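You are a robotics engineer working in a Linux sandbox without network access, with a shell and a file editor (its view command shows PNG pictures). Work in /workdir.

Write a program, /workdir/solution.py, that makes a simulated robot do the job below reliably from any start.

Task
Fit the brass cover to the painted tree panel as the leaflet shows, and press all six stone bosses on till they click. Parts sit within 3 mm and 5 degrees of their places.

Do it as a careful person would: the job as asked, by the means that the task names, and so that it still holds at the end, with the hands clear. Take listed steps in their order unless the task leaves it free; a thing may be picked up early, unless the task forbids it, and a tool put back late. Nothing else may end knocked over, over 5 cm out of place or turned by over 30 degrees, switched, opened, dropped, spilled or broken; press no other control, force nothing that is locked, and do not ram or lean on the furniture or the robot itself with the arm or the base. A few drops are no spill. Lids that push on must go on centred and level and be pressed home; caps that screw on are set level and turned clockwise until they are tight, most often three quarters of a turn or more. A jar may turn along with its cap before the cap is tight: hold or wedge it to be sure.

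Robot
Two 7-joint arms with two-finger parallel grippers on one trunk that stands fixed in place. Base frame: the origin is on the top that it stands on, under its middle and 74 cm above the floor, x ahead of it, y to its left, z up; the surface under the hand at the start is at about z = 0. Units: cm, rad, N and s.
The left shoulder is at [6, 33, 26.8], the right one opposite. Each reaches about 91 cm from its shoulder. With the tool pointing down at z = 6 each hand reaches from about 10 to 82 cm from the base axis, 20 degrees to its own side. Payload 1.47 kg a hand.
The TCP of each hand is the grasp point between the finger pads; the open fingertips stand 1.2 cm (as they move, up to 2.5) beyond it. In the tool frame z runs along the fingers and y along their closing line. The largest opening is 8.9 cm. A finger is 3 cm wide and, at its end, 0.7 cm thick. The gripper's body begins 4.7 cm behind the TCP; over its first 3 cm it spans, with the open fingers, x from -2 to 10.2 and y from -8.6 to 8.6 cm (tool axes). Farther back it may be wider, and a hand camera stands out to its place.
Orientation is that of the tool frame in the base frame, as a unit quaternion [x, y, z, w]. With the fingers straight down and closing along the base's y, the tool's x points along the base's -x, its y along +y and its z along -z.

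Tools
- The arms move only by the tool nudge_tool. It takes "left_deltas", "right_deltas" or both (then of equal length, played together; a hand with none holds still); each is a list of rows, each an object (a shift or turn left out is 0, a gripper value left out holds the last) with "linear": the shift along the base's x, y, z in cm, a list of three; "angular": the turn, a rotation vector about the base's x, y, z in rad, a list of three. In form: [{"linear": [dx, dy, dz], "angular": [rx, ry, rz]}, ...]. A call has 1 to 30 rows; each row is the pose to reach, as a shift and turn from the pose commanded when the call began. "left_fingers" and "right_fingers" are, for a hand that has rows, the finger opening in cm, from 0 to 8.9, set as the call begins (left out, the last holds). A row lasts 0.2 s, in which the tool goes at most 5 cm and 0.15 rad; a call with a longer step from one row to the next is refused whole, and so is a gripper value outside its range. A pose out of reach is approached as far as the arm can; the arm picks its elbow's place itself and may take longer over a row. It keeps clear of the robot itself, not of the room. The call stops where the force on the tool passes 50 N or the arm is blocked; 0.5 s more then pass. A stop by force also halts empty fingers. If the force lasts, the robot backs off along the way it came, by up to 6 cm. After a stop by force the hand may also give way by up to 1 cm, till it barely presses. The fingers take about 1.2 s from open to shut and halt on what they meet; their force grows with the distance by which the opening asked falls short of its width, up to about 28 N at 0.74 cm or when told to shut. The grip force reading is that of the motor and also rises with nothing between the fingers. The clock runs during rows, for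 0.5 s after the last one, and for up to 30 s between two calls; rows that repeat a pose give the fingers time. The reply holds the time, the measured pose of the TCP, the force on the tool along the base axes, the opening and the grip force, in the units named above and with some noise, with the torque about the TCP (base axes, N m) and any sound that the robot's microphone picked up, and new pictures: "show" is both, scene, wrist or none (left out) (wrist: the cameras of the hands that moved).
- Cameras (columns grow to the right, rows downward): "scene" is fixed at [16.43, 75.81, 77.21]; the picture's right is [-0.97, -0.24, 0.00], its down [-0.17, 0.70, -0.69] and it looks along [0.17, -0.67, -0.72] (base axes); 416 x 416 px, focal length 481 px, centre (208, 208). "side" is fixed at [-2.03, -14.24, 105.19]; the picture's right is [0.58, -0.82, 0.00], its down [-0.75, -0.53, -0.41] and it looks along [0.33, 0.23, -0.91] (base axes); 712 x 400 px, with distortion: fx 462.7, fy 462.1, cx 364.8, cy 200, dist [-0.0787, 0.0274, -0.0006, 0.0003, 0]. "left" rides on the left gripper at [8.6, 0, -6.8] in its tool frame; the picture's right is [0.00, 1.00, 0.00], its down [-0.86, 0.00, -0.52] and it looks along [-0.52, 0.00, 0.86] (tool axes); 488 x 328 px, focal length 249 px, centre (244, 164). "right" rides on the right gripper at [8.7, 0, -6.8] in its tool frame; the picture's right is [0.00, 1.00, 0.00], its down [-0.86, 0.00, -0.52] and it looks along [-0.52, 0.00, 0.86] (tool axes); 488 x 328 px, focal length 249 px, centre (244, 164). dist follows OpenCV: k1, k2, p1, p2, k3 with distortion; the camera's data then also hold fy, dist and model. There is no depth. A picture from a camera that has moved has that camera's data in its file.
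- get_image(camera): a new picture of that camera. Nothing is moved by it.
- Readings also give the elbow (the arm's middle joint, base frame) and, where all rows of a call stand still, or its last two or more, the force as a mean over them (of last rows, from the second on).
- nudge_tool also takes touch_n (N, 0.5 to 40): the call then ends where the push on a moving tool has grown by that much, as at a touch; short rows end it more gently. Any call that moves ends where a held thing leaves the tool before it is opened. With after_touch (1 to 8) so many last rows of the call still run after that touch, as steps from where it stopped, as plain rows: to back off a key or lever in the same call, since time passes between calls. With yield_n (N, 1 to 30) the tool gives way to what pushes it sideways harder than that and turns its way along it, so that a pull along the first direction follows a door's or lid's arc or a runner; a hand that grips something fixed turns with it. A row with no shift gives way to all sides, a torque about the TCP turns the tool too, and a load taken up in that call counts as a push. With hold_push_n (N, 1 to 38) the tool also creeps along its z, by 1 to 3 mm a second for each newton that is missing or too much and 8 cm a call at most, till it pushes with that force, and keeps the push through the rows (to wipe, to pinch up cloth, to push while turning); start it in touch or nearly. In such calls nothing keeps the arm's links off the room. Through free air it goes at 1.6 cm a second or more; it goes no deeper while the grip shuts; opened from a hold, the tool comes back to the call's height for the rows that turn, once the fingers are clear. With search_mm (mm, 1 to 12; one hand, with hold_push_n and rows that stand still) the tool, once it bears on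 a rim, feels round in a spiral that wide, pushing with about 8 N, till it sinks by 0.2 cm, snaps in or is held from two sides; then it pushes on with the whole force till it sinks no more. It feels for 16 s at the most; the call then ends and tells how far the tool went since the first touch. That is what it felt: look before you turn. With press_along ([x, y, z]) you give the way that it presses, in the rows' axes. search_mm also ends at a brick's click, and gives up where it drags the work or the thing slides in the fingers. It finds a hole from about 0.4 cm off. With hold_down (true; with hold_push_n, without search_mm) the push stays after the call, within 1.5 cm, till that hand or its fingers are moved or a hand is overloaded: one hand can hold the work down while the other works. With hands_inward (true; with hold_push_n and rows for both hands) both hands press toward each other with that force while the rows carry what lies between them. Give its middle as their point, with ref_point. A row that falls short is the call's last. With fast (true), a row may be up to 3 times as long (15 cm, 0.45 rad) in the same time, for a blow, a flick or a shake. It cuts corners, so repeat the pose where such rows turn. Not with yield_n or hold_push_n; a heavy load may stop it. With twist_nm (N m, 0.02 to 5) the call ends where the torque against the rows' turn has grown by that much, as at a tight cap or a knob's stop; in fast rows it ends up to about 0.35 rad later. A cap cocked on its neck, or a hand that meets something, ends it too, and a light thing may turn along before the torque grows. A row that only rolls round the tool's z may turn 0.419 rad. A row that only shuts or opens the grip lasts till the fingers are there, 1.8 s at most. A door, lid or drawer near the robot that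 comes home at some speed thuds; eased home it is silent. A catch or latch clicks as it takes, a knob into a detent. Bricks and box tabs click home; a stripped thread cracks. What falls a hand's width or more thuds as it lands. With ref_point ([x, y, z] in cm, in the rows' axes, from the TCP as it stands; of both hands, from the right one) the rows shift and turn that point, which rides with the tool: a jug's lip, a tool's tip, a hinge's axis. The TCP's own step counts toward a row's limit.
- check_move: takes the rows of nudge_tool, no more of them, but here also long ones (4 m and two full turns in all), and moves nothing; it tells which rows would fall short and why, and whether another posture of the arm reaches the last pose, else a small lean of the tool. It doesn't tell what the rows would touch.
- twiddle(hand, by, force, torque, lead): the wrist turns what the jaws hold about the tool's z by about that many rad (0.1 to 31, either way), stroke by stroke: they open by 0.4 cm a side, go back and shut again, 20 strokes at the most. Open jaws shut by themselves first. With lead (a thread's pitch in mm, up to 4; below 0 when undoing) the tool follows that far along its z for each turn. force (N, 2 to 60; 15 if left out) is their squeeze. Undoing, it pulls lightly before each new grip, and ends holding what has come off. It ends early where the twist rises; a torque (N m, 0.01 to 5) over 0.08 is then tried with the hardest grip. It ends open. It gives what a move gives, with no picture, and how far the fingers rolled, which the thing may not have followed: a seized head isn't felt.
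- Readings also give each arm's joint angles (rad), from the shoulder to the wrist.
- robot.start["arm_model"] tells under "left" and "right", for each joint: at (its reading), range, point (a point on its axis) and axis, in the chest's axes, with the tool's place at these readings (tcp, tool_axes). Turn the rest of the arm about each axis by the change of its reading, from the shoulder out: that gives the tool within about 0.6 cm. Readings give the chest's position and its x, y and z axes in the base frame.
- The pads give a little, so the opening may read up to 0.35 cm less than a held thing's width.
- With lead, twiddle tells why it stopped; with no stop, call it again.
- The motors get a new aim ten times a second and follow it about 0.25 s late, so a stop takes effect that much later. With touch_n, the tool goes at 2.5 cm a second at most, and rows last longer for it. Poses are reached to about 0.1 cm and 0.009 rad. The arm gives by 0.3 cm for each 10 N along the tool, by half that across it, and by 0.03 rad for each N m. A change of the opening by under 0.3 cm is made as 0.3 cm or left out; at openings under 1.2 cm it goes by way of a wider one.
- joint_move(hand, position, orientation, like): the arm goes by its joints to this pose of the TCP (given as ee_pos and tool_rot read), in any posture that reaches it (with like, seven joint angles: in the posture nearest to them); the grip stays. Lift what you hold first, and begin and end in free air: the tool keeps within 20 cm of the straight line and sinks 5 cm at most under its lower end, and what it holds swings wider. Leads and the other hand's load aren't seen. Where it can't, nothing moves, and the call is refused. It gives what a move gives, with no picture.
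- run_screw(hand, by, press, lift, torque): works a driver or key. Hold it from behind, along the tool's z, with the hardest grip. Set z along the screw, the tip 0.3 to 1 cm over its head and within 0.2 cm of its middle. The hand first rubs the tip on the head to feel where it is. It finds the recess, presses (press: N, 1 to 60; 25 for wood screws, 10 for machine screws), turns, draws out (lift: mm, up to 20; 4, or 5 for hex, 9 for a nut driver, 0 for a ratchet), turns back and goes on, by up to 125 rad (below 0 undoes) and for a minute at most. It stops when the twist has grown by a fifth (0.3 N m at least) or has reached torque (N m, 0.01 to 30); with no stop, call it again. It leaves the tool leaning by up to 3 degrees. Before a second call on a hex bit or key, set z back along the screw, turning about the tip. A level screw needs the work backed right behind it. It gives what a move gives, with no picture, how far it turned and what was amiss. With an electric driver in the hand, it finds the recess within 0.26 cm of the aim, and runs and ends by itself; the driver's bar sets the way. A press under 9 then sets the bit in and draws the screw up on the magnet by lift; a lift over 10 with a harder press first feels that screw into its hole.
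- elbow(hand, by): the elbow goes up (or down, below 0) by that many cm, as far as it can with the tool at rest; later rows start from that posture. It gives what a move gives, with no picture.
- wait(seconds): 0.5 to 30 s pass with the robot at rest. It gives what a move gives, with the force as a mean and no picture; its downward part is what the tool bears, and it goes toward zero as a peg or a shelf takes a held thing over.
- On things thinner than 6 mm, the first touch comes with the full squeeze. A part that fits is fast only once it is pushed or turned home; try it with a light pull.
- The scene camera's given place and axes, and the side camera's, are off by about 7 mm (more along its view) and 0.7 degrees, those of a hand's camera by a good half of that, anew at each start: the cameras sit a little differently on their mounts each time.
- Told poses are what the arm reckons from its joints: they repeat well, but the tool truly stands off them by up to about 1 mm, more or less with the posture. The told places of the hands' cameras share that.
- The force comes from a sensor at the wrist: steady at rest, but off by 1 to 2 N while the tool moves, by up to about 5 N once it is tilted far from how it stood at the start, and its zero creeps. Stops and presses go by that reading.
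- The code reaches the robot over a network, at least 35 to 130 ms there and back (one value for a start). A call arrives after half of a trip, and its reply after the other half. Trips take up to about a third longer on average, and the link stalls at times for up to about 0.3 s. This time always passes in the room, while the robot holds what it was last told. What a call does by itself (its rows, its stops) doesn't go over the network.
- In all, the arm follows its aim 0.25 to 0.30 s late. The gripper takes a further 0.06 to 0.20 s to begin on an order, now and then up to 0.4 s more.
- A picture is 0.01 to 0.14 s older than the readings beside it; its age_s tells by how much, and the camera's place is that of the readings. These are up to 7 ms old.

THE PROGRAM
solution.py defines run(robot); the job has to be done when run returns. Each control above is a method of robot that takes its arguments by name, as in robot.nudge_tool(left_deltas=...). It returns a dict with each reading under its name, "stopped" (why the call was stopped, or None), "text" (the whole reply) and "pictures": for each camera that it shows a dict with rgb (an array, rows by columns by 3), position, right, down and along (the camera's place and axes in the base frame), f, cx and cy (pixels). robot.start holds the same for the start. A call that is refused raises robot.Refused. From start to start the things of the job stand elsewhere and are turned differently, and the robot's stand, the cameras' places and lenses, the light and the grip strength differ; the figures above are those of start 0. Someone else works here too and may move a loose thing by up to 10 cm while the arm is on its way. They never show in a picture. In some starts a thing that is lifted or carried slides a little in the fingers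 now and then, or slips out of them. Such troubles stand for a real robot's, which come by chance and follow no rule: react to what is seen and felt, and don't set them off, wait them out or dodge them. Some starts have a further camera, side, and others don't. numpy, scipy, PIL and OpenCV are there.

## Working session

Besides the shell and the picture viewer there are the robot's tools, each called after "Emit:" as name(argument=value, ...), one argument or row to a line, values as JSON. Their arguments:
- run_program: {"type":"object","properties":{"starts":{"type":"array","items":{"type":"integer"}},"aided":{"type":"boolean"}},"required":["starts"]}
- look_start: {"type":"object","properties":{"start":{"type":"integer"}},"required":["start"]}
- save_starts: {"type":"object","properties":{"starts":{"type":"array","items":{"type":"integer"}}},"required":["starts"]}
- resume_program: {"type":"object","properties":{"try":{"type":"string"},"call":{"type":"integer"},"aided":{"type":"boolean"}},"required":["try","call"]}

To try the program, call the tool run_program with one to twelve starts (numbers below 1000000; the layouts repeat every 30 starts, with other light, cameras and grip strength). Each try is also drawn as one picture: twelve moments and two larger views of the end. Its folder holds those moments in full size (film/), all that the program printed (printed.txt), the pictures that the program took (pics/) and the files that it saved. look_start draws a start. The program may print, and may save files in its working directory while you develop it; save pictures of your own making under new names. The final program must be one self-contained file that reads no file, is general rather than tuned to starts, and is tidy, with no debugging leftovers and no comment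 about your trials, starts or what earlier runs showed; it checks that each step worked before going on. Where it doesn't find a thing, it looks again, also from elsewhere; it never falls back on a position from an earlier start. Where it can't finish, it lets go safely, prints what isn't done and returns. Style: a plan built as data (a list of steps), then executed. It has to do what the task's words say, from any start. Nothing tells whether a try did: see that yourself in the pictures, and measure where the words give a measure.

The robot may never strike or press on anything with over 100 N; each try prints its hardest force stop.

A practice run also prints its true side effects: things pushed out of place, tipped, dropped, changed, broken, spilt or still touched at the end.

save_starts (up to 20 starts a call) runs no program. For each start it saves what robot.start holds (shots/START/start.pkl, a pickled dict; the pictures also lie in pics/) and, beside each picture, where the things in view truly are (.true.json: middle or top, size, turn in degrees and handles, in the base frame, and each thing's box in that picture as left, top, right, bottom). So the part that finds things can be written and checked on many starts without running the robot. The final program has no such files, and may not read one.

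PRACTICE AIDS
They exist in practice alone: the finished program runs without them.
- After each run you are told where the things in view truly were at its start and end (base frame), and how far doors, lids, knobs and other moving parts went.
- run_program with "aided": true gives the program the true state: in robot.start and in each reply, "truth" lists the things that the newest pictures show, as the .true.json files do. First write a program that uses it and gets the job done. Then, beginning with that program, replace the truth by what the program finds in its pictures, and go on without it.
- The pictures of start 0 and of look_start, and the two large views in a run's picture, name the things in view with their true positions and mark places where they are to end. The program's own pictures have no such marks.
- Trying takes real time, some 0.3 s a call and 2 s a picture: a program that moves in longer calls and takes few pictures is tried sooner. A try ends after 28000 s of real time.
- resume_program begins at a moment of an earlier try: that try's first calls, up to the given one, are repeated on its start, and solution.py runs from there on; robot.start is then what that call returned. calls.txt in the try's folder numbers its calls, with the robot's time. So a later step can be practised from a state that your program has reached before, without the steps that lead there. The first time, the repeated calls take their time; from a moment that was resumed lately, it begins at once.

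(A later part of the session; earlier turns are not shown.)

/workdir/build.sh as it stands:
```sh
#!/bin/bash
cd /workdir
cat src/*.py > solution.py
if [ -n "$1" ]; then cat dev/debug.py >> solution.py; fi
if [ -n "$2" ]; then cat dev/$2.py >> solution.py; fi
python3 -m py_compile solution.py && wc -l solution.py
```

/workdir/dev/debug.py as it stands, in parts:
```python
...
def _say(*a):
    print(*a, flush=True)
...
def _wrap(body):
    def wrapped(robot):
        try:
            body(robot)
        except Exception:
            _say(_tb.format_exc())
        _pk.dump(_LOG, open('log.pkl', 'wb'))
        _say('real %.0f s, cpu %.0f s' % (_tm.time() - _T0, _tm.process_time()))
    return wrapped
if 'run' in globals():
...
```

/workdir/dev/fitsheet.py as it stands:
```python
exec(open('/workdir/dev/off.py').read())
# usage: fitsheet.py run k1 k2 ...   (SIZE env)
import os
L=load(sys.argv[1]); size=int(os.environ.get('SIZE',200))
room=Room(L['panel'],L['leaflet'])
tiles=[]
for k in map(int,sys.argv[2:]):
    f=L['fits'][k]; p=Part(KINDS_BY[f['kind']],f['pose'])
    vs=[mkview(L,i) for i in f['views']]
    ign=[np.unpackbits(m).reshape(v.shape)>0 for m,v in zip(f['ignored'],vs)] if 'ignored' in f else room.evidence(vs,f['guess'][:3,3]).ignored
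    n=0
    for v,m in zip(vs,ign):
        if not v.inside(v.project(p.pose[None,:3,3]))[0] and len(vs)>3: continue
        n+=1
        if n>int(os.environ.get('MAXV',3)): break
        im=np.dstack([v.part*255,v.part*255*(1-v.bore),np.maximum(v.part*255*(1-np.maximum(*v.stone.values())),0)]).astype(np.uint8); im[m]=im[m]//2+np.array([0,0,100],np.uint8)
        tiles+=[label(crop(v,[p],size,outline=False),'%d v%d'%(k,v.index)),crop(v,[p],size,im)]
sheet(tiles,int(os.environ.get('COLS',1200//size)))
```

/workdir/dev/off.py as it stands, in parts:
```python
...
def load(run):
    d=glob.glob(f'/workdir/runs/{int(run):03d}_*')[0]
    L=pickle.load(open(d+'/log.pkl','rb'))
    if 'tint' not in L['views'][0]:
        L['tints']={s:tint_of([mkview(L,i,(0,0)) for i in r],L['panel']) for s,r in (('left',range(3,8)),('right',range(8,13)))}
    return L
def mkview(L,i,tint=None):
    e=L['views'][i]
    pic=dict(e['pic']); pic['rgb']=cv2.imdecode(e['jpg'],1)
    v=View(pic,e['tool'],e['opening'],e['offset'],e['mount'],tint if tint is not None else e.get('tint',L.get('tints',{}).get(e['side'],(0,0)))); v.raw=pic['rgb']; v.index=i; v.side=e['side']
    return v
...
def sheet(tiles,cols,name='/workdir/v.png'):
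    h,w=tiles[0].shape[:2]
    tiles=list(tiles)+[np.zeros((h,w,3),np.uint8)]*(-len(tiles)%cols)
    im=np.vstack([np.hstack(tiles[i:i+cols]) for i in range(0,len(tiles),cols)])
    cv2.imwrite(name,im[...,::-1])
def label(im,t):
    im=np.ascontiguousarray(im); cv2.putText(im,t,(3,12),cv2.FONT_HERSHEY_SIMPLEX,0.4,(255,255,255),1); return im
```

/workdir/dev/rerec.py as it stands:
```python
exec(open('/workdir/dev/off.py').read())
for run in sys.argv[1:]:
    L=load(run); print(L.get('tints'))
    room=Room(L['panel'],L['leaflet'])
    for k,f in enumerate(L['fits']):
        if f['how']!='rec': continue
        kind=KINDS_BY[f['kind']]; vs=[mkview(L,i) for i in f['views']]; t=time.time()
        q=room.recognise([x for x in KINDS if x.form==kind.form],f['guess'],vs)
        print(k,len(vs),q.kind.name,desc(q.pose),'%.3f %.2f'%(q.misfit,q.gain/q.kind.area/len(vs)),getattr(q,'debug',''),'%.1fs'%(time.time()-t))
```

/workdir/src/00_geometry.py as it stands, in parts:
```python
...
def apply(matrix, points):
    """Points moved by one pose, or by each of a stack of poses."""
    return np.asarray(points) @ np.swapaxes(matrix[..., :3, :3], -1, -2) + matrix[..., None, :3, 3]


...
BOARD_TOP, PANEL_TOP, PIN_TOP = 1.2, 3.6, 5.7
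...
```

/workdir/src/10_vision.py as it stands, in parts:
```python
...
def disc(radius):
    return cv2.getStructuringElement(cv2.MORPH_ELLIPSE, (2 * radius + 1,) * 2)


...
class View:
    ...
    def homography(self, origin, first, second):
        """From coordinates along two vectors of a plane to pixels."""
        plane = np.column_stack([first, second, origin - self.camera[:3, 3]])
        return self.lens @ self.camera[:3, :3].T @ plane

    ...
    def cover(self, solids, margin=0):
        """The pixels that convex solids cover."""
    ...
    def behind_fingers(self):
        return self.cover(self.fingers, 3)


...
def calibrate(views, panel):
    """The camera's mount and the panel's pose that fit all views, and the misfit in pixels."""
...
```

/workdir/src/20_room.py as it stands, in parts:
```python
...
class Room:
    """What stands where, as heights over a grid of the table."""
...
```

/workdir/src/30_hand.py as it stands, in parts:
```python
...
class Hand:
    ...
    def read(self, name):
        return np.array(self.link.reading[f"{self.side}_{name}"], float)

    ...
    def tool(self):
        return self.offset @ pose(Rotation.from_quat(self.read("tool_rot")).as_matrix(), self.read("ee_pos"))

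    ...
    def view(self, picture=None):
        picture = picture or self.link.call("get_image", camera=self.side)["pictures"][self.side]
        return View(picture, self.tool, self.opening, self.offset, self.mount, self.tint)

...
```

```bash
cd /workdir
python3 - <<'EOF'
p='/workdir/dev/debug.py'; s=open(p).read()
s=s.replace("""        _say('real %.0f s, cpu %.0f s' % (_tm.time() - _T0, _tm.process_time()))""","""        _say('real %.0f s, cpu %.0f s' % (_tm.time() - _T0, _tm.process_time()))
        _say(' ' * 2500)""")
open(p,'w').write(s)
EOF
./build.sh dev t_a
```

```text
1423 solution.py
```

Emit:
run_program(
  starts=[10],
)

```text
start 10: the program ran to its end; ended at 488 s after 313 calls; force stops 0; side effects: none; picture: runs/008_start10/film.png
truly, at the start (base frame, cm): long brass strip middle [24.0, 26.4, 1.8], turned 86.0 degrees; long brass strip middle [31.2, 23.1, 1.8], turned -91.0 degrees; short brass strip middle [39.1, -25.6, 1.8], turned -27.0 degrees; short brass strip middle [39.2, -43.6, 1.8], turned 104.0 degrees; brass arch middle [21.4, -33.2, 1.8], turned -70.0 degrees; red stone boss middle [43.4, 15.8, 2.2], turned -26.0 degrees; red stone boss middle [26.5, 3.6, 2.2], turned 62.0 degrees; red stone boss middle [21.8, 7.4, 2.2], turned 45.0 degrees; red stone boss middle [22.6, 13.6, 2.2], turned 101.0 degrees; green stone boss middle [41.7, 2.8, 2.2], turned 34.0 degrees; green stone boss middle [41.9, 7.2, 2.2], turned 116.0 degrees; painted tree panel middle [35.9, -10.0, 3.5], turned -90.0 degrees; brass cover leaflet middle [61.9, -10.0, 13.3], turned -90.0 degrees; brass cover work board middle [35.9, -10.0, 1.0], turned -90.0 degrees
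truly, at the end (base frame, cm): long brass strip middle [35.8, -2.9, 4.2], turned -180.0 degrees; long brass strip middle [35.8, -16.8, 4.2], turned -179.0 degrees; short brass strip middle [26.8, -10.0, 4.2], turned 91.0 degrees; short brass strip middle [44.7, -9.8, 4.2], turned -90.0 degrees; brass arch middle [39.2, -9.9, 4.2], turned -90.0 degrees; red stone boss middle [26.8, -3.0, 5.8], turned -40.0 degrees; red stone boss middle [44.6, -3.0, 5.9], turned 71.0 degrees; red stone boss middle [44.6, -16.8, 5.8], turned 62.0 degrees; red stone boss middle [26.8, -16.8, 5.8], turned 84.0 degrees; green stone boss middle [37.5, -13.5, 5.8], turned 39.0 degrees; green stone boss middle [37.5, -6.3, 5.8], turned 157.0 degrees
```

```bash
cd /workdir && sed -n '/^STEP/,$p' runs/008_start10/printed.txt | sed 's/np.float64//g' | grep -v 'joint [lr]  ->' | grep -v '^left\|^right\|^chest\|^time\|^\[' | cut -c1-260 | head -130
```

```text
STEP long brass strip [ 35.97 -16.7    4.2 ] yaw 0.2 tilt 0.0
 REC#11 long brass strip [21, 22] [31.19 23.3   1.8 ] yaw 89.1 tilt 0.0 misfit 0.024 gain 1.15 [(0.999), (0.974), (0.712), (0.736), (0.838), (0.83), (0.637), (0.618), 'pattern 0.035'] 0.6s
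PICK left long brass strip tool [31.16 21.5   4.03] yaw -90.9 tilt 180.0 held [-1.8   0.    2.23] yaw 180.0 tilt 180.0 open 4.2 cost 1.6
   .48 t74 nudge l {'left_fingers': 4.2} -> [31.2, 21.47, 7.02] F[0.0, -0.2, 0.2] w4.22 
   .49 t76 nudge l {'touch_n': 6} -> [31.25, 21.52, 4.06] F[-0.1, -0.3, 0.1] w4.22 
   .50 t77 nudge l {'left_fingers': 0.0} -> [31.23, 21.53, 4.06] F[-0.6, 0.0, 1.1] w2.41 
   .51 t79 nudge l  -> [31.19, 21.52, 10.85] F[0.1, -0.4, -0.7] w2.41 
 FIT#12 long brass strip [24] [31.28 23.32  8.63] yaw 89.3 tilt 0.1 moved [ 0.01 -0.06  0.01] [-0.  -0.1  0.2] misfit 0.004 gain 0.99
SEAT [ 34.17 -16.64   6.43] yaw 180.0 tilt 179.9 0.31345856579406617
   .55 t84 nudge l  -> [34.22, -16.64, 8.89] F[-0.1, -0.3, -0.6] w2.41 
   .57 t86 nudge l {'touch_n': 3} -> [34.24, -16.74, 8.38] F[0.0, -2.6, 1.1] w2.41 stopped in row 8 (left hand): the force on the tool changed by as much as was asked; the commanded pose now lies on the row's line, as far along as th
DEPTH [ 0.07 -0.1   1.95]
   .58 t105 nudge l {'search_mm': 3, 'hold_push_n': 8} -> [34.43, -16.84, 6.27] F[2.0, -2.7, 4.9] w2.44 the left tool went since the first touch: [0.17, -0.12, -0.18]
the left tool went since the first touch: [0.17, -0.12, -0.18]
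head pan, tilt: [-0.108, 1.009]
DEPTH [ 0.26 -0.2  -0.16]
   .60 t107 nudge l {'left_fingers': 3.2} -> [34.41, -16.84, 6.26] F[0.0, -0.3, 0.0] w3.23 
   .61 t108 nudge l  -> [34.34, -16.59, 8.32] F[0.0, -0.3, 0.0] w3.23 
   .62 t110 nudge l  -> [34.35, -16.53, 13.38] F[0.0, -0.1, -0.2] w3.23 
STEP long brass strip [35.93 -2.9   4.2 ] yaw 0.2 tilt 0.0
   .64 t112 nudge l {'left_fingers': 8.9} -> [34.35, -16.53, 13.34] F[-0.1, -0.1, 0.1] w8.88 
 REC#13 long brass strip [29, 30] [23.97 26.63  1.8 ] yaw 86.0 tilt 0.0 misfit 0.027 gain 1.12 [(1.002), (0.981), (0.724), (0.745), (0.836), (0.828), (0.643), (0.623), 'pattern 0.035'] 0.7s
PICK right long brass strip tool [24.1  28.43  4.03] yaw 86.0 tilt 180.0 held [-1.8   0.    2.23] yaw 0.0 tilt 180.0 open 4.2 cost 2.8
   .72 t126 nudge r {'right_fingers': 4.2} -> [24.13, 28.41, 7.07] F[-0.3, -0.2, 0.3] w4.16 
   .73 t128 nudge r {'touch_n': 6} -> [24.12, 28.37, 4.02] F[0.1, 0.6, 0.3] w4.16 
   .74 t130 nudge r {'right_fingers': 0.0} -> [24.11, 28.37, 4.03] F[-0.3, -0.1, 1.1] w2.41 
   .75 t132 nudge r  -> [24.16, 28.37, 10.82] F[0.1, -0.2, -1.1] w2.41 
 FIT#14 long brass strip [32] [23.99 26.61  8.59] yaw 86.0 tilt 0.1 moved [-0.04  0.01  0.  ] [-0. -0.  0.] misfit 0.001 gain 0.89
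SEAT [34.08 -2.89  6.42] yaw -179.9 tilt 180.0 0.3484095107944472
   .79 t137 nudge r  -> [34.07, -2.98, 8.94] F[-0.2, 0.2, -0.8] w2.41 
   .81 t142 nudge r {'touch_n': 3} -> [34.07, -2.95, 6.4] F[0.0, 0.0, 0.1] w2.41 stopped in row 23 (right hand): the force on the tool changed by as much as was asked; the commanded pose now lies on the row's line, as far along as 
DEPTH [ 0.    0.03 -0.02]
   .83 t144 nudge r {'right_fingers': 3.2} -> [34.06, -2.95, 6.39] F[-0.3, 0.3, 0.2] w3.20 
   .84 t146 nudge r  -> [34.05, -2.98, 8.92] F[0.0, 0.2, 0.3] w3.20 
   .85 t147 nudge r  -> [34.11, -3.03, 13.92] F[-0.6, 0.1, -0.6] w3.20 
STEP short brass strip [44.85 -9.77  4.2 ] yaw 90.2 tilt 0.0
   .87 t149 nudge r {'right_fingers': 8.9} -> [34.11, -3.03, 13.89] F[-0.6, 0.2, -0.5] w8.88 
 REC#15 short brass strip [37, 38] [ 39.24 -43.39   1.8 ] yaw 104.0 tilt 0.0 misfit 0.029 gain 1.19 [(1.0), (0.962), (0.998), (0.979), 'pattern 0.047'] 0.7s
PICK right short brass strip tool [ 39.24 -43.39   4.03] yaw -76.0 tilt 180.0 held [0.   0.   2.23] yaw 180.0 tilt 180.0 open 4.2 cost 0.5
   .94 t160 nudge r {'right_fingers': 4.2} -> [39.14, -43.49, 7.06] F[-0.4, 0.2, 0.2] w4.19 
   .95 t162 nudge r {'touch_n': 6} -> [39.18, -43.47, 4.06] F[0.1, 0.1, 0.4] w4.19 
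   .96 t164 nudge r {'right_fingers': 0.0} -> [39.13, -43.46, 4.03] F[0.1, 0.3, 0.1] w2.41 
   .97 t166 nudge r  -> [39.12, -43.47, 10.87] F[-0.6, 0.2, -0.5] w2.41 
 FIT#16 short brass strip [40] [ 39.26 -43.43   8.68] yaw 104.0 tilt 0.3 moved [-0.07 -0.06  0.04] [ 0.   0.3 -0. ] misfit 0.006 gain 0.94
SEAT [44.91 -9.83  6.39] yaw 90.2 tilt 179.7 0.1545700456642087
   .102 t174 nudge r  -> [44.82, -9.94, 8.9] F[-0.5, 0.3, -0.6] w2.41 
   .104 t178 nudge r {'touch_n': 3} -> [44.88, -9.9, 7.04] F[-0.2, -0.3, 0.7] w2.41 stopped in row 19 (right hand): the force on the tool changed by as much as was asked; the commanded pose now lies on the row's line, as far along as 
DEPTH [-0.    0.04  0.65]
   .105 t182 nudge r {'search_mm': 3, 'hold_push_n': 8} -> [44.89, -9.92, 6.43] F[-0.5, 0.0, 0.6] w2.41 the right tool went since the first touch: [0.02, -0.03, -0.55] | stopped in row 3 (right hand): it sank and bears again, or is held from two sides; the com
the right tool went since the first touch: [0.02, -0.03, -0.55]
head pan, tilt: [-0.108, 1.009]
stopped in row 3 (right hand): it sank and bears again, or is held from two sides; the commanded pose is now the measured one
DEPTH [0.01 0.02 0.04]
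   .107 t183 nudge r {'right_fingers': 3.2} -> [44.91, -9.92, 6.42] F[-0.4, 0.1, 0.2] w3.20 
   .108 t185 nudge r  -> [44.94, -9.93, 8.92] F[-0.1, 0.5, 0.4] w3.20 
   .109 t186 nudge r  -> [44.92, -9.98, 13.97] F[-0.3, 0.4, -0.1] w3.20 
STEP short brass strip [27.05 -9.83  4.2 ] yaw 90.2 tilt 0.0
   .111 t188 nudge r {'right_fingers': 8.9} -> [44.92, -9.97, 13.95] F[-0.2, 0.3, -0.2] w8.88 
 REC#17 short brass strip [45, 46] [ 39.16 -25.41   1.8 ] yaw 153.0 tilt 0.0 misfit 0.014 gain 1.19 [(1.002), (0.964), (0.713), (0.715), 'pattern 0.047'] 0.1s
PICK right short brass strip tool [ 40.76 -26.23   4.03] yaw -27.0 tilt 180.0 held [-1.8   0.    2.23] yaw 180.0 tilt 180.0 open 4.2 cost 0.7
   .118 t197 nudge r {'right_fingers': 4.2} -> [40.68, -26.3, 7.0] F[-0.1, 0.0, 0.2] w4.19 
   .119 t199 nudge r {'touch_n': 6} -> [40.74, -26.28, 4.02] F[-0.4, 0.3, 0.3] w4.19 
   .120 t201 nudge r {'right_fingers': 0.0} -> [40.74, -26.28, 4.02] F[0.1, 0.4, 0.3] w2.41 
   .121 t203 nudge r  -> [40.71, -26.32, 10.83] F[-0.4, 0.3, -0.7] w2.41 
 FIT#18 short brass strip [48] [ 39.12 -25.28   8.62] yaw 152.5 tilt 0.1 moved [ 0.08 -0.09  0.01] [-0.   0.1 -0.4] misfit 0.002 gain 0.81
SEAT [27.12 -7.95  6.42] yaw 90.6 tilt 179.9 0.9721737380564603
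   .125 t207 nudge r  -> [27.09, -8.0, 8.92] F[-0.5, 0.2, -0.5] w2.41 
   .127 t210 nudge r {'touch_n': 3} -> [27.1, -8.05, 7.73] F[-0.8, 0.7, 0.5] w2.41 stopped in row 12 (right hand): the force on the tool changed by as much as was asked; the commanded pose now lies on the row's line, as far along as 
DEPTH [ 0.   -0.02  1.31]
   .128 t228 nudge r {'search_mm': 3, 'hold_push_n': 8} -> [26.92, -8.34, 6.36] F[-0.2, 1.9, 5.6] w2.41 the right tool went since the first touch: [-0.18, -0.31, -0.07]
the right tool went since the first touch: [-0.18, -0.31, -0.07]
head pan, tilt: [-0.108, 1.009]
DEPTH [-0.18 -0.31 -0.06]
   .130 t230 nudge r {'right_fingers': 3.2} -> [26.91, -8.35, 6.35] F[-0.2, 0.0, -0.2] w3.20 
   .131 t232 nudge r  -> [26.81, -8.63, 8.48] F[-0.2, 0.3, 0.1] w3.20 
   .132 t233 nudge r  -> [26.81, -8.55, 13.54] F[0.1, 0.5, 0.5] w3.20 
STEP red stone boss [44.83 -2.87  5.45] yaw 0.2 tilt 0.0
 REC#19 red stone boss [53, 54, 55] [26.39  3.79  1.85] yaw 0.0 tilt 0.0 misfit 0.067 gain 1.52 [(1.013), (0.475)] 0.6s
PICK left red stone boss tool [26.39  3.79  4.08] yaw -60.0 tilt 180.0 held [-0.    0.    2.23] yaw -60.0 tilt 180.0 open 4.1 cost 0.3
   .143 t246 nudge l {'left_fingers': 4.1} -> [26.37, 3.78, 7.08] F[-0.1, -0.3, 0.3] w4.12 
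   .144 t248 nudge l {'touch_n': 6} -> [26.39, 3.74, 4.08] F[0.1, -0.4, 0.3] w4.12 
   .145 t249 nudge l {'left_fingers': 0.0} -> [26.4, 3.73, 4.09] F[0.1, -0.3, 0.4] w2.28 
   .146 t251 nudge l  -> [26.35, 3.76, 10.85] F[-0.1, -0.4, -0.2] w2.28 
 FIT#20 red stone boss [57] [26.4   3.81  8.6 ] yaw -0.1 tilt 0.1 moved [ 0.05  0.05 -0.01] [-0. -0.  0.] misfit 0.145 gain 0.73
SEAT [44.79 -2.94  7.7 ] yaw -44.8 tilt 179.9 0.3053294654995634
   .150 t256 nudge l  -> [44.82, -2.93, 8.98] F[0.0, -0.3, -0.1] w2.28 
   .152 t259 nudge l {'touch_n': 3} -> [44.83, -2.94, 8.55] F[0.1, -0.3, 0.7] w2.28 stopped in row 7 (left hand): the force on the tool changed by as much as was asked; the commanded pose now lies on the row's line, as far along as th
DEPTH [ 0.04 -0.    0.85]
   .153 t264 nudge l {'search_mm': 3, 'hold_push_n': 30} -> [44.59, -2.91, 7.31] F[-0.2, -0.1, 1.6] w2.24 the left tool went since the first touch: [-0.26, 0.06, -1.24] | stopped in row 3 (left hand): it sank and bears again, or is held from two sides; the com
the left tool went since the first touch: [-0.26, 0.06, -1.24]
head pan, tilt: [-0.108, 1.009]
stopped in row 3 (left hand): it sank and bears again, or is held from two sides; the commanded pose is now the measured one
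DEPTH [-0.2   0.03 -0.39]
   .155 t266 nudge l {'left_fingers': 3.1} -> [44.61, -2.93, 7.3] F[0.0, -0.5, 0.1] w3.07 
   .156 t267 nudge l  -> [44.59, -2.92, 9.82] F[0.1, -0.2, 0.1] w3.07 
   .157 t269 nudge l  -> [44.57, -2.92, 14.77] F[-0.1, -0.3, -0.1] w3.07 
STEP red stone boss [ 44.87 -16.67   5.45] yaw 0.2 tilt 0.0
   .159 t271 nudge l {'left_fingers': 8.9} -> [44.62, -2.92, 14.76] F[-0.2, -0.3, -0.1] w8.88 
 REC#21 red stone boss [62, 63, 64] [21.68  7.55  1.85] yaw 0.0 tilt 0.0 misfit 0.065 gain 1.53 [(1.009), (0.468)] 0.7s
PICK left red stone boss tool [21.68  7.55  4.08] yaw -60.0 tilt 180.0 held [-0.    0.    2.23] yaw -60.0 tilt 180.0 open 4.1 cost 0.9
   .168 t280 nudge l {'left_fingers': 4.1} -> [21.69, 7.54, 7.08] F[-0.1, -0.3, 0.1] w4.09 
   .169 t283 nudge l {'touch_n': 6} -> [21.66, 7.5, 4.04] F[-0.1, -0.3, 0.1] w4.09 
   .170 t284 nudge l {'left_fingers': 0.0} -> [21.66, 7.5, 4.04] F[-0.1, -0.5, 0.3] w2.28 
   .171 t286 nudge l  -> [21.65, 7.57, 10.93] F[-0.1, -0.3, -0.2] w2.28 
 FIT#22 red stone boss [66] [21.73  7.69  8.69] yaw -0.1 tilt 0.1 moved [ 0.08  0.11 -0.01] [-0. -0. -0.] misfit 0.117 gain 0.99
SEAT [ 44.82 -16.8    7.69] yaw -44.8 tilt 179.9 0.3189087987488247
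   .175 t290 nudge l  -> [44.78, -16.77, 8.97] F[0.1, -0.3, -0.1] w2.28 
   .177 t293 nudge l {'touch_n': 3} -> [44.81, -16.74, 8.42] F[-0.4, 0.2, -0.1] w2.28 stopped in row 8 (left hand): the force on the tool changed by as much as was asked; the commanded pose now lies on the row's line, as far along as th
DEPTH [-0.01  0.06  0.73]
   .178 t296 nudge l {'search_mm': 3, 'hold_push_n': 30} -> [44.8, -16.73, 7.33] F[-0.7, 1.0, 1.0] w2.28 the left tool went since the first touch: [-0.03, 0.04, -1.11] | heard: snap | stopped in row 3 (left hand): it sank and bears again, or is held from two s
the left tool went since the first touch: [-0.03, 0.04, -1.11]
head pan, tilt: [-0.108, 1.009]
heard: snap
stopped in row 3 (left hand): it sank and bears again, or is held from two sides; the commanded pose is now the measured one
DEPTH [-0.02  0.07 -0.36]
   .180 t297 nudge l {'left_fingers': 3.1} -> [44.8, -16.73, 7.32] F[-0.1, -0.3, -0.1] w3.17 
   .181 t299 nudge l  -> [44.79, -16.73, 9.82] F[0.0, -0.1, 0.3] w3.17 
   .182 t300 nudge l  -> [44.76, -16.75, 14.84] F[-0.2, -0.3, -0.2] w3.17 
STEP red stone boss [27.03 -2.93  5.45] yaw 0.2 tilt 0.0
   .184 t302 nudge l {'left_fingers': 8.9} -> [44.76, -16.74, 14.8] F[-0.3, -0.2, -0.2] w8.84 
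 REC#23 red stone boss [71, 72, 73] [43.25 16.03  1.85] yaw 90.6 tilt 0.0 misfit 0.083 gain 1.48 [(1.013), (0.483)] 0.7s
PICK left red stone boss tool [43.25 16.03  4.08] yaw -44.4 tilt 180.0 held [0.   0.   2.23] yaw -135.0 tilt 180.0 open 4.1 cost 0.1
   .194 t316 nudge l {'left_fingers': 4.1} -> [43.22, 16.08, 7.14] F[-0.1, -0.4, 0.0] w4.12 
   .195 t318 nudge l {'touch_n': 6} -> [43.27, 16.09, 4.09] F[-0.1, -0.3, 0.1] w4.12 
   .196 t320 nudge l {'left_fingers': 0.0} -> [43.26, 16.09, 4.07] F[-0.1, -0.3, 0.0] w2.28 
   .197 t321 nudge l  -> [43.25, 16.09, 10.95] F[-0.1, -0.3, -0.2] w2.28 
 FIT#24 red stone boss [75] [43.34 16.21  8.7 ] yaw 90.6 tilt 0.0 moved [ 0.12 -0.09 -0.01] [-0.  0. -0.] misfit 0.101 gain 1.00
SEAT [26.91 -3.02  7.7 ] yaw -59.8 tilt 180.0 0.3000127840060083
   .201 t326 nudge l  -> [26.97, -2.96, 9.01] F[-0.1, -0.3, -0.1] w2.28 
   .203 t329 nudge l {'touch_n': 3} -> [26.84, -3.05, 8.44] F[-0.5, -0.5, 0.0] w2.28 stopped in row 7 (left hand): the force on the tool changed by as much as was asked; the commanded pose now lies on the row's line, as far along as th
```

View /workdir/runs/008_start10/film.png

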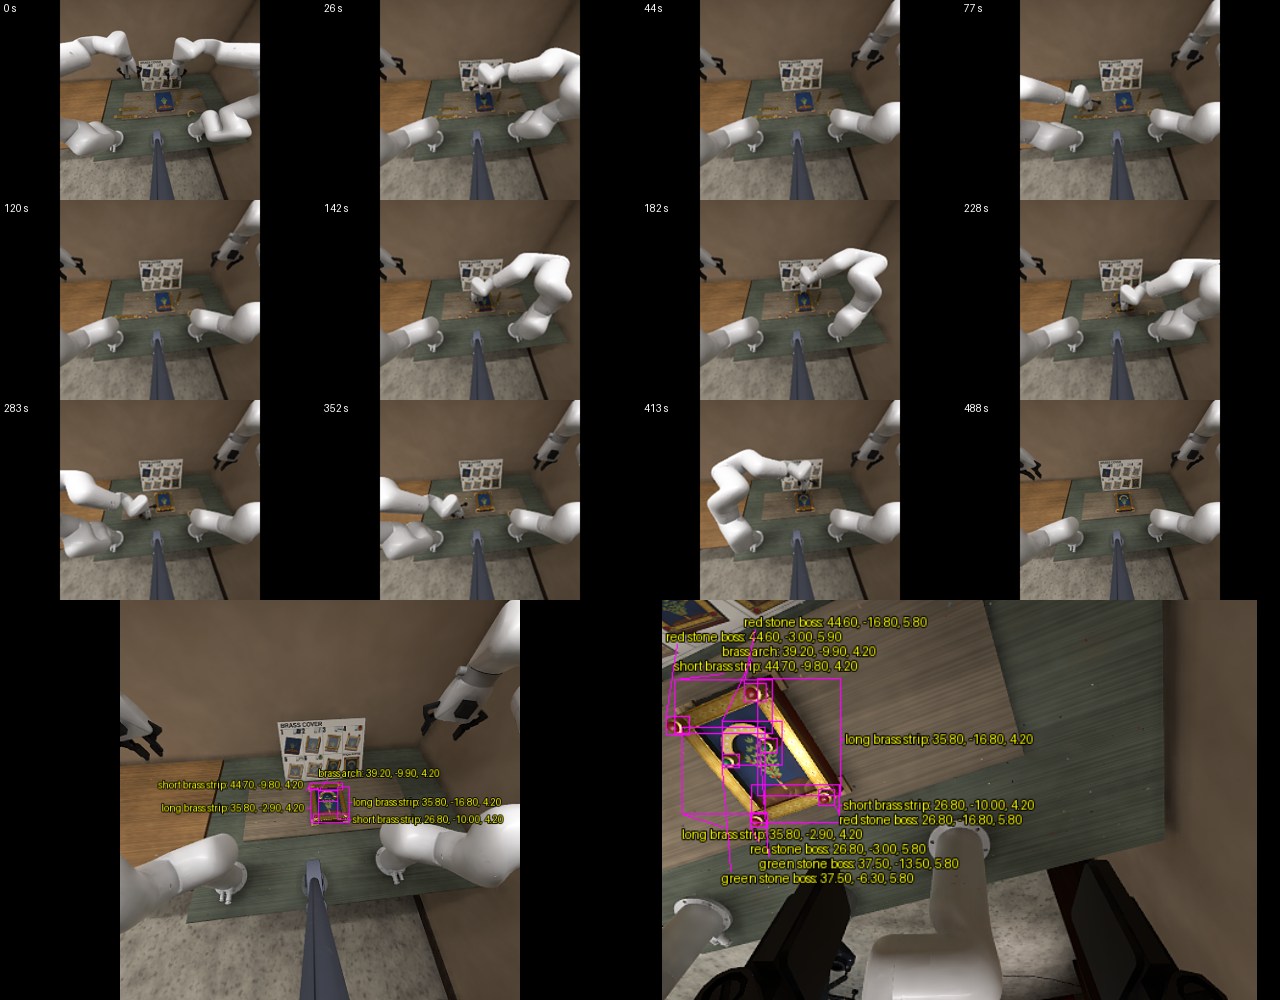

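```bash
cd /workdir && sed -n '/^STEP/,$p' runs/008_start10/printed.txt | sed 's/np.float64//g' | grep 'STEP\|DEPTH\|search_mm\|FIT\|SEAT\|touch_n.: 3\|real' | cut -c1-200 | tail -38; grep -A22 'heard: snap' runs/008_start10/printed.txt | grep '^\[' | head -1; grep '\.60 \|\.57 ' runs/008_start10/printed.txt; python3 - <<'EOF'
exec(open('/workdir/dev/off.py').read())
L=load(8)
tiles=[label(mkview(L,i).raw.copy(),str(i)) for i in (24,25,26,27,28,49,50,51,57,58,59,60)]
tiles=[cv2.resize(t,(434,292),interpolation=cv2.INTER_AREA) for t in tiles]
sheet(tiles,3)
EOF
```

```text
   .178 t296 nudge l {'search_mm': 3, 'hold_push_n': 30} -> [44.8, -16.73, 7.33] F[-0.7, 1.0, 1.0] w2.28 the left tool went since the first touch: [-0.03, 0.04, -1.11] | heard: snap | stopped in row 3
DEPTH [-0.02  0.07 -0.36]
STEP red stone boss [27.03 -2.93  5.45] yaw 0.2 tilt 0.0
 FIT#24 red stone boss [75] [43.34 16.21  8.7 ] yaw 90.6 tilt 0.0 moved [ 0.12 -0.09 -0.01] [-0.  0. -0.] misfit 0.101 gain 1.00
SEAT [26.91 -3.02  7.7 ] yaw -59.8 tilt 180.0 0.3000127840060083
   .203 t329 nudge l {'touch_n': 3} -> [26.84, -3.05, 8.44] F[-0.5, -0.5, 0.0] w2.28 stopped in row 7 (left hand): the force on the tool changed by as much as was asked; the commanded pose now lies on
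DEPTH [-0.07 -0.03  0.74]
   .204 t332 nudge l {'search_mm': 3, 'hold_push_n': 30} -> [26.85, -3.04, 7.3] F[-0.8, 0.9, 1.7] w2.28 the left tool went since the first touch: [-0.05, 0.07, -1.09] | heard: snap | stopped in row 3 
DEPTH [-0.06 -0.02 -0.4 ]
STEP red stone boss [ 27.07 -16.73   5.45] yaw 0.2 tilt 0.0
 FIT#26 red stone boss [84] [22.59 13.87  8.69] yaw 179.4 tilt 0.2 moved [-0.14 -0.09 -0.02] [ 0.  0. -0.] misfit 0.094 gain 1.04
SEAT [ 26.91 -16.78   7.7 ] yaw -59.8 tilt 180.0 0.31931979540859057
   .228 t360 nudge l {'touch_n': 3} -> [26.96, -16.82, 7.88] F[-0.2, -0.2, 0.2] w2.28 stopped in row 12 (left hand): the force on the tool changed by as much as was asked; the commanded pose now lies 
DEPTH [ 0.05 -0.04  0.18]
   .229 t370 nudge l {'search_mm': 3, 'hold_push_n': 30} -> [26.76, -16.78, 7.3] F[-0.1, 0.3, 0.7] w2.28 the left tool went since the first touch: [-0.19, 0.06, -0.55] | heard: snap | stopped in row 3
DEPTH [-0.15 -0.   -0.4 ]
STEP brass arch [37.75 -9.79  4.2 ] yaw 0.2 tilt 0.0
 FIT#28 brass arch [93] [ 19.91 -33.51   8.63] yaw 18.4 tilt 0.3 moved [0.16 0.17 0.02] [ 0.2 -0.1 -1.6] misfit 0.008 gain 0.66
SEAT [41.04 -9.85  6.42] yaw -88.2 tilt 179.7 1.099059162441421
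   .255 t405 nudge l {'touch_n': 3} -> [41.0, -9.88, 8.34] F[-0.8, 0.1, 0.1] w1.91 stopped in row 8 (left hand): the force on the tool changed by as much as was asked; the commanded pose now lies on t
DEPTH [-0.04 -0.03  1.92]
   .256 t408 nudge l {'search_mm': 3, 'hold_push_n': 8} -> [41.0, -9.84, 6.43] F[-0.4, -0.3, 0.4] w1.91 the left tool went since the first touch: [-0.02, 0.07, -1.85] | stopped in row 3 (left hand): i
DEPTH [-0.04  0.01  0.01]
STEP green stone boss [37.74 -6.19  5.45] yaw 0.2 tilt 0.0
 FIT#30 green stone boss [102] [41.9   7.55  8.65] yaw 0.2 tilt 0.1 moved [ 0.15  0.13 -0.01] [-0.  0.  0.] misfit 0.114 gain 0.98
SEAT [37.72 -6.39  7.7 ] yaw -29.8 tilt 180.0 0.35585034550731237
   .280 t438 nudge l {'touch_n': 3} -> [37.75, -6.39, 8.57] F[0.2, -0.3, 0.7] w1.88 stopped in row 7 (left hand): the force on the tool changed by as much as was asked; the commanded pose now lies on 
DEPTH [0.03 0.   0.87]
   .281 t443 nudge l {'search_mm': 3, 'hold_push_n': 30} -> [37.36, -6.22, 7.3] F[0.4, -0.2, 1.5] w1.88 the left tool went since the first touch: [-0.42, 0.2, -1.27] | heard: snap | stopped in row 3 (
DEPTH [-0.36  0.17 -0.4 ]
STEP green stone boss [ 37.76 -13.39   5.45] yaw 0.2 tilt 0.0
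 FIT#32 green stone boss [111] [41.64  3.18  8.68] yaw 0.1 tilt 0.1 moved [ 0.11  0.11 -0.01] [-0.  0. -0.] misfit 0.142 gain 0.92
SEAT [ 37.65 -13.5    7.7 ] yaw -59.8 tilt 180.0 0.3106380942070486
   .305 t473 nudge l {'touch_n': 3} -> [37.67, -13.55, 8.58] F[0.0, 0.1, 0.8] w1.88 stopped in row 7 (left hand): the force on the tool changed by as much as was asked; the commanded pose now lies on 
DEPTH [ 0.02 -0.05  0.88]
   .306 t479 nudge l {'search_mm': 3, 'hold_push_n': 30} -> [37.45, -13.39, 7.29] F[-0.3, -0.4, 1.2] w1.88 the left tool went since the first touch: [-0.26, 0.22, -1.29] | heard: snap | stopped in row
DEPTH [-0.2   0.11 -0.41]
real 618 s, cpu 34 s
['stopped', 'text', 'time', 'left_ee_pos', 'left_tool_rot', 'left_wrist_force', 'left_mean force', 'left_wrist_torque', 'left_gripper_width', 'left_grip_force', 'left_joint angles', 'left_elbow', 'right_ee_pos', 'right_tool_rot', 'right_wrist_force', 'right_mean force', 'right_wrist_torque', 'right_gripper_width', 'right_grip_force', 'right_joint angles', 'right_elbow', "left joints allow a turn about the tool's z of", 'the left tool went since the first touch', 'chest position', 'chest axes', 'head pan, tilt', 'heard', 'stopped in row 3 (left hand)', 'pictures']
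   .57 t86 nudge l {'touch_n': 3} -> [34.24, -16.74, 8.38] F[0.0, -2.6, 1.1] w2.41 stopped in row 8 (left hand): the force on the tool changed by as much as was asked; the commanded pose now lies on the row's line, as far along as th
   .60 t107 nudge l {'left_fingers': 3.2} -> [34.41, -16.84, 6.26] F[0.0, -0.3, 0.0] w3.23 
 REC#31 green stone boss [107, 108, 109] [41.57  3.01  1.85] yaw 0.0 tilt 0.0 misfit 0.114 gain 1.35 [np.float64(1.013)] 0.2s
PICK left green stone boss tool [41.57  3.01  4.09] yaw -60.0 tilt 180.0 held [0.   0.   2.24] yaw -60.0 tilt 180.0 open 3.7 cost 0.1
```

View /workdir/v.png

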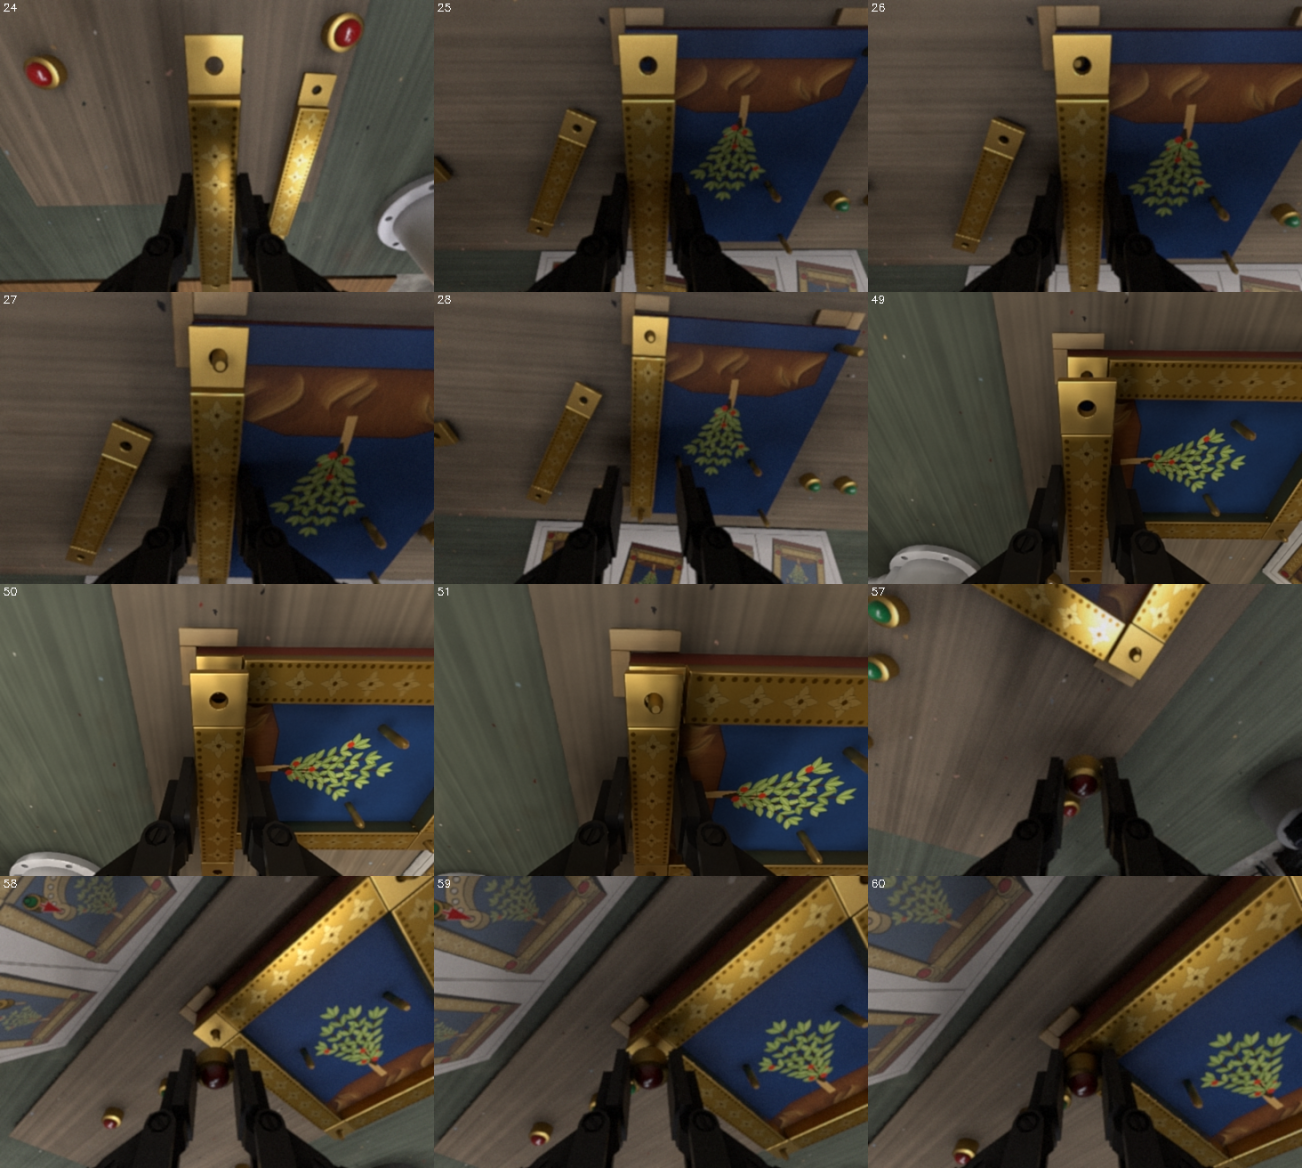

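```bash
cd /workdir && cat > /tmp/a.py <<'EOF'
exec(open('/workdir/dev/off.py').read())
L=load(8); P=L['panel']; room=Room(P,L['leaflet'])
PITCH=0.05; HALF=(7.5,5.5); SHAPE=(300,220)
def rect(view,panel,img):
    origin=apply(panel,[(-HALF[0],-HALF[1],PANEL_TOP)])[0]
    H=view.homography(origin,PITCH*panel[:3,0],PITCH*panel[:3,1])
    return cv2.warpPerspective(img.astype(np.float32),H,SHAPE,flags=cv2.INTER_LINEAR|cv2.WARP_INVERSE_MAP)
cal=[mkview(L,i) for i in range(3,8)]
m,p,e=calibrate(cal,P)
s=w=0
for v in cal:
    ok=rect(v,P,~(v.behind_fingers()|v.cover(room.pins,2)))>0.99
    s=s+rect(v,P,v.yellow)*ok; w=w+ok
ref=(s/np.maximum(w,1)).astype(np.float32)
cv2.imwrite('v.png',np.clip((ref+0.8)*140,0,255).astype(np.uint8))
for i in range(13,len(L['views'])):
    v=mkview(L,i)
    if np.linalg.norm(v.camera[:2,3]-P[:2,3])>28: continue
    ok=rect(v,P,~(v.behind_fingers()|v.cover(room.pins,3)|(cv2.dilate(cv2.erode(v.part,disc(3)),disc(6))>0.5)))>0.99
    info=(np.hypot(*np.gradient(ref))*ok).sum()/np.hypot(*np.gradient(ref)).sum()
    if info<0.35: continue
    img=rect(v,P,v.yellow)
    try:
        cc,W=cv2.findTransformECC(ref,img,np.eye(2,3,dtype=np.float32),cv2.MOTION_EUCLIDEAN,(3,40,1e-4),ok.astype(np.uint8),5)
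    except Exception as e: print(i,'fail'); continue
    c=np.array([150,110,1.]); d=(W@c-c[:2])*PITCH
    print(i,v.side[0],'t%3d'%L['views'][i]['time'],'cam',np.round(v.camera[:3,3]-P[:3,3],0),'yaw %4.0f'%np.degrees(np.arctan2(v.tool[1,0],v.tool[0,0])),'info %.2f cc %.2f'%(info,cc),'d',d,'rot %.2f'%np.degrees(np.arctan2(W[1,0],W[0,0])))
EOF
python3 /tmp/a.py
```

```text
16 r t 41 cam [ 1. -4. 34.] yaw   30 info 0.54 cc 0.99 d [0.04 0.02] rot -0.01
17 l t 46 cam [22.  4. 35.] yaw  -30 info 0.78 cc 0.99 d [-0.04 -0.04] rot -0.02
20 l t 52 cam [-4. -2. 35.] yaw  -60 info 0.49 cc 0.99 d [ 0.06 -0.02] rot -0.03
25 l t 81 cam [-11.  -7.  18.] yaw -180 info 0.75 cc 0.99 d [0.13 0.07] rot -0.06
26 l t 83 cam [-11.  -7.  17.] yaw  180 info 0.72 cc 0.99 d [0.1  0.06] rot -0.11
27 l t104 cam [-11.  -7.  14.] yaw -178 info 0.55 cc 0.98 d [0.14 0.16] rot 0.30
28 l t110 cam [-11.  -7.  21.] yaw -176 info 0.78 cc 0.99 d [0.08 0.11] rot 0.32
33 r t135 cam [-11.   7.  18.] yaw  180 info 0.76 cc 0.98 d [0.13 0.01] rot 0.41
34 r t137 cam [-11.   7.  16.] yaw -180 info 0.73 cc 0.98 d [ 0.1 -0. ] rot 0.41
35 r t142 cam [-11.   7.  14.] yaw -180 info 0.57 cc 0.97 d [0.12 0.03] rot 0.42
36 r t147 cam [-11.   7.  21.] yaw -180 info 0.78 cc 0.99 d [0.11 0.03] rot 0.36
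41 r t170 cam [ 9.  9. 18.] yaw   90 info 0.77 cc 0.97 d [-0.03  0.03] rot 0.33
42 r t173 cam [ 9.  9. 16.] yaw   90 info 0.73 cc 0.97 d [-0.03 -0.  ] rot 0.53
43 r t181 cam [ 9.  9. 14.] yaw   90 info 0.65 cc 0.96 d [-0.07 -0.02] rot 0.48
44 r t186 cam [ 9.  9. 21.] yaw   90 info 0.76 cc 0.97 d [0.   0.03] rot 0.15
45 r t190 cam [11. -3. 26.] yaw   18 info 0.83 cc 0.99 d [-0.03  0.1 ] rot 0.34
49 r t205 cam [-9. 11. 18.] yaw   91 info 0.74 cc 0.97 d [0.12 0.05] rot -0.04
50 r t207 cam [-9. 11. 16.] yaw   91 info 0.71 cc 0.98 d [0.15 0.03] rot 0.01
51 r t228 cam [-9. 10. 14.] yaw   92 info 0.67 cc 0.97 d [ 0.08 -0.11] rot 0.37
52 r t233 cam [-10.  10.  21.] yaw   92 info 0.75 cc 0.98 d [ 0.01 -0.08] rot 0.51
58 l t253 cam [15.  0. 18.] yaw  -45 info 0.81 cc 0.99 d [-0.19 -0.06] rot 0.87
59 l t256 cam [16.  0. 17.] yaw  -45 info 0.78 cc 0.98 d [-0.16 -0.06] rot 0.84
60 l t263 cam [15.  0. 15.] yaw  -45 info 0.73 cc 0.98 d [-0.19 -0.08] rot 0.84
61 l t268 cam [15.  0. 23.] yaw  -45 info 0.80 cc 0.99 d [-0.12 -0.04] rot 0.86
67 l t288 cam [ 16. -13.  19.] yaw  -45 info 0.40 cc 0.99 d [-0.2   0.11] rot 1.07
68 l t290 cam [ 15. -13.  17.] yaw  -45 info 0.39 cc 0.99 d [-0.24  0.15] rot 0.94
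69 l t295 cam [ 15. -13.  15.] yaw  -45 info 0.35 cc 0.99 d [-0.23  0.11] rot 1.13
70 l t300 cam [ 15. -13.  23.] yaw  -45 info 0.52 cc 0.99 d [-0.15  0.05] rot 0.82
76 l t323 cam [-4. -1. 19.] yaw  -60 info 0.36 cc 0.97 d [ 0.04 -0.03] rot 0.37
77 l t326 cam [-4. -1. 17.] yaw  -60 info 0.35 cc 0.97 d [ 0.04 -0.02] rot 0.25
79 l t336 cam [-5. -1. 23.] yaw  -60 info 0.39 cc 0.98 d [0.03 0.04] rot 0.21
85 l t355 cam [ -4. -15.  18.] yaw  -60 info 0.81 cc 0.97 d [0.02 0.17] rot 0.34
86 l t357 cam [ -4. -15.  17.] yaw  -60 info 0.72 cc 0.97 d [0.03 0.18] rot 0.35
87 l t370 cam [ -5. -15.  15.] yaw  -60 info 0.62 cc 0.97 d [-0.08  0.27] rot -0.05
88 l t374 cam [ -5. -15.  23.] yaw  -60 info 0.86 cc 0.98 d [-0.13  0.19] rot 0.03
94 l t401 cam [ 5. -9. 19.] yaw  -88 info 0.41 cc 0.97 d [-0.22  0.11] rot 0.05
95 l t403 cam [ 5. -9. 17.] yaw  -88 info 0.46 cc 0.95 d [-0.21  0.04] rot -0.78
96 l t408 cam [ 5. -9. 14.] yaw  -89 info 0.52 cc 0.96 d [-0.17  0.1 ] rot -0.27
97 l t412 cam [ 5. -9. 22.] yaw  -89 info 0.73 cc 0.98 d [-0.16  0.09] rot 0.09
103 l t433 cam [10. -1. 19.] yaw  -30 info 0.62 cc 0.96 d [-0.18  0.03] rot -0.11
104 l t435 cam [10. -1. 17.] yaw  -30 info 0.59 cc 0.95 d [-0.19  0.03] rot -0.32
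105 l t443 cam [ 9. -1. 15.] yaw  -30 info 0.54 cc 0.94 d [-0.28  0.05] rot -0.53
106 l t447 cam [ 9. -1. 23.] yaw  -30 info 0.68 cc 0.98 d [-0.2   0.08] rot 0.18
108 l t453 cam [11.  2. 21.] yaw  -30 info 0.70 cc 0.97 d [-0.23  0.03] rot 0.30
109 l t455 cam [ 9. 11. 21.] yaw  -30 info 0.37 cc 0.96 d [-0.18 -0.02] rot 0.63
111 l t466 cam [10.  5. 19.] yaw  -60 info 0.36 cc 0.94 d [-0.23 -0.03] rot 0.44
115 l t484 cam [  6. -11.  23.] yaw  -60 info 0.51 cc 0.99 d [-0.23  0.16] rot 0.25
```

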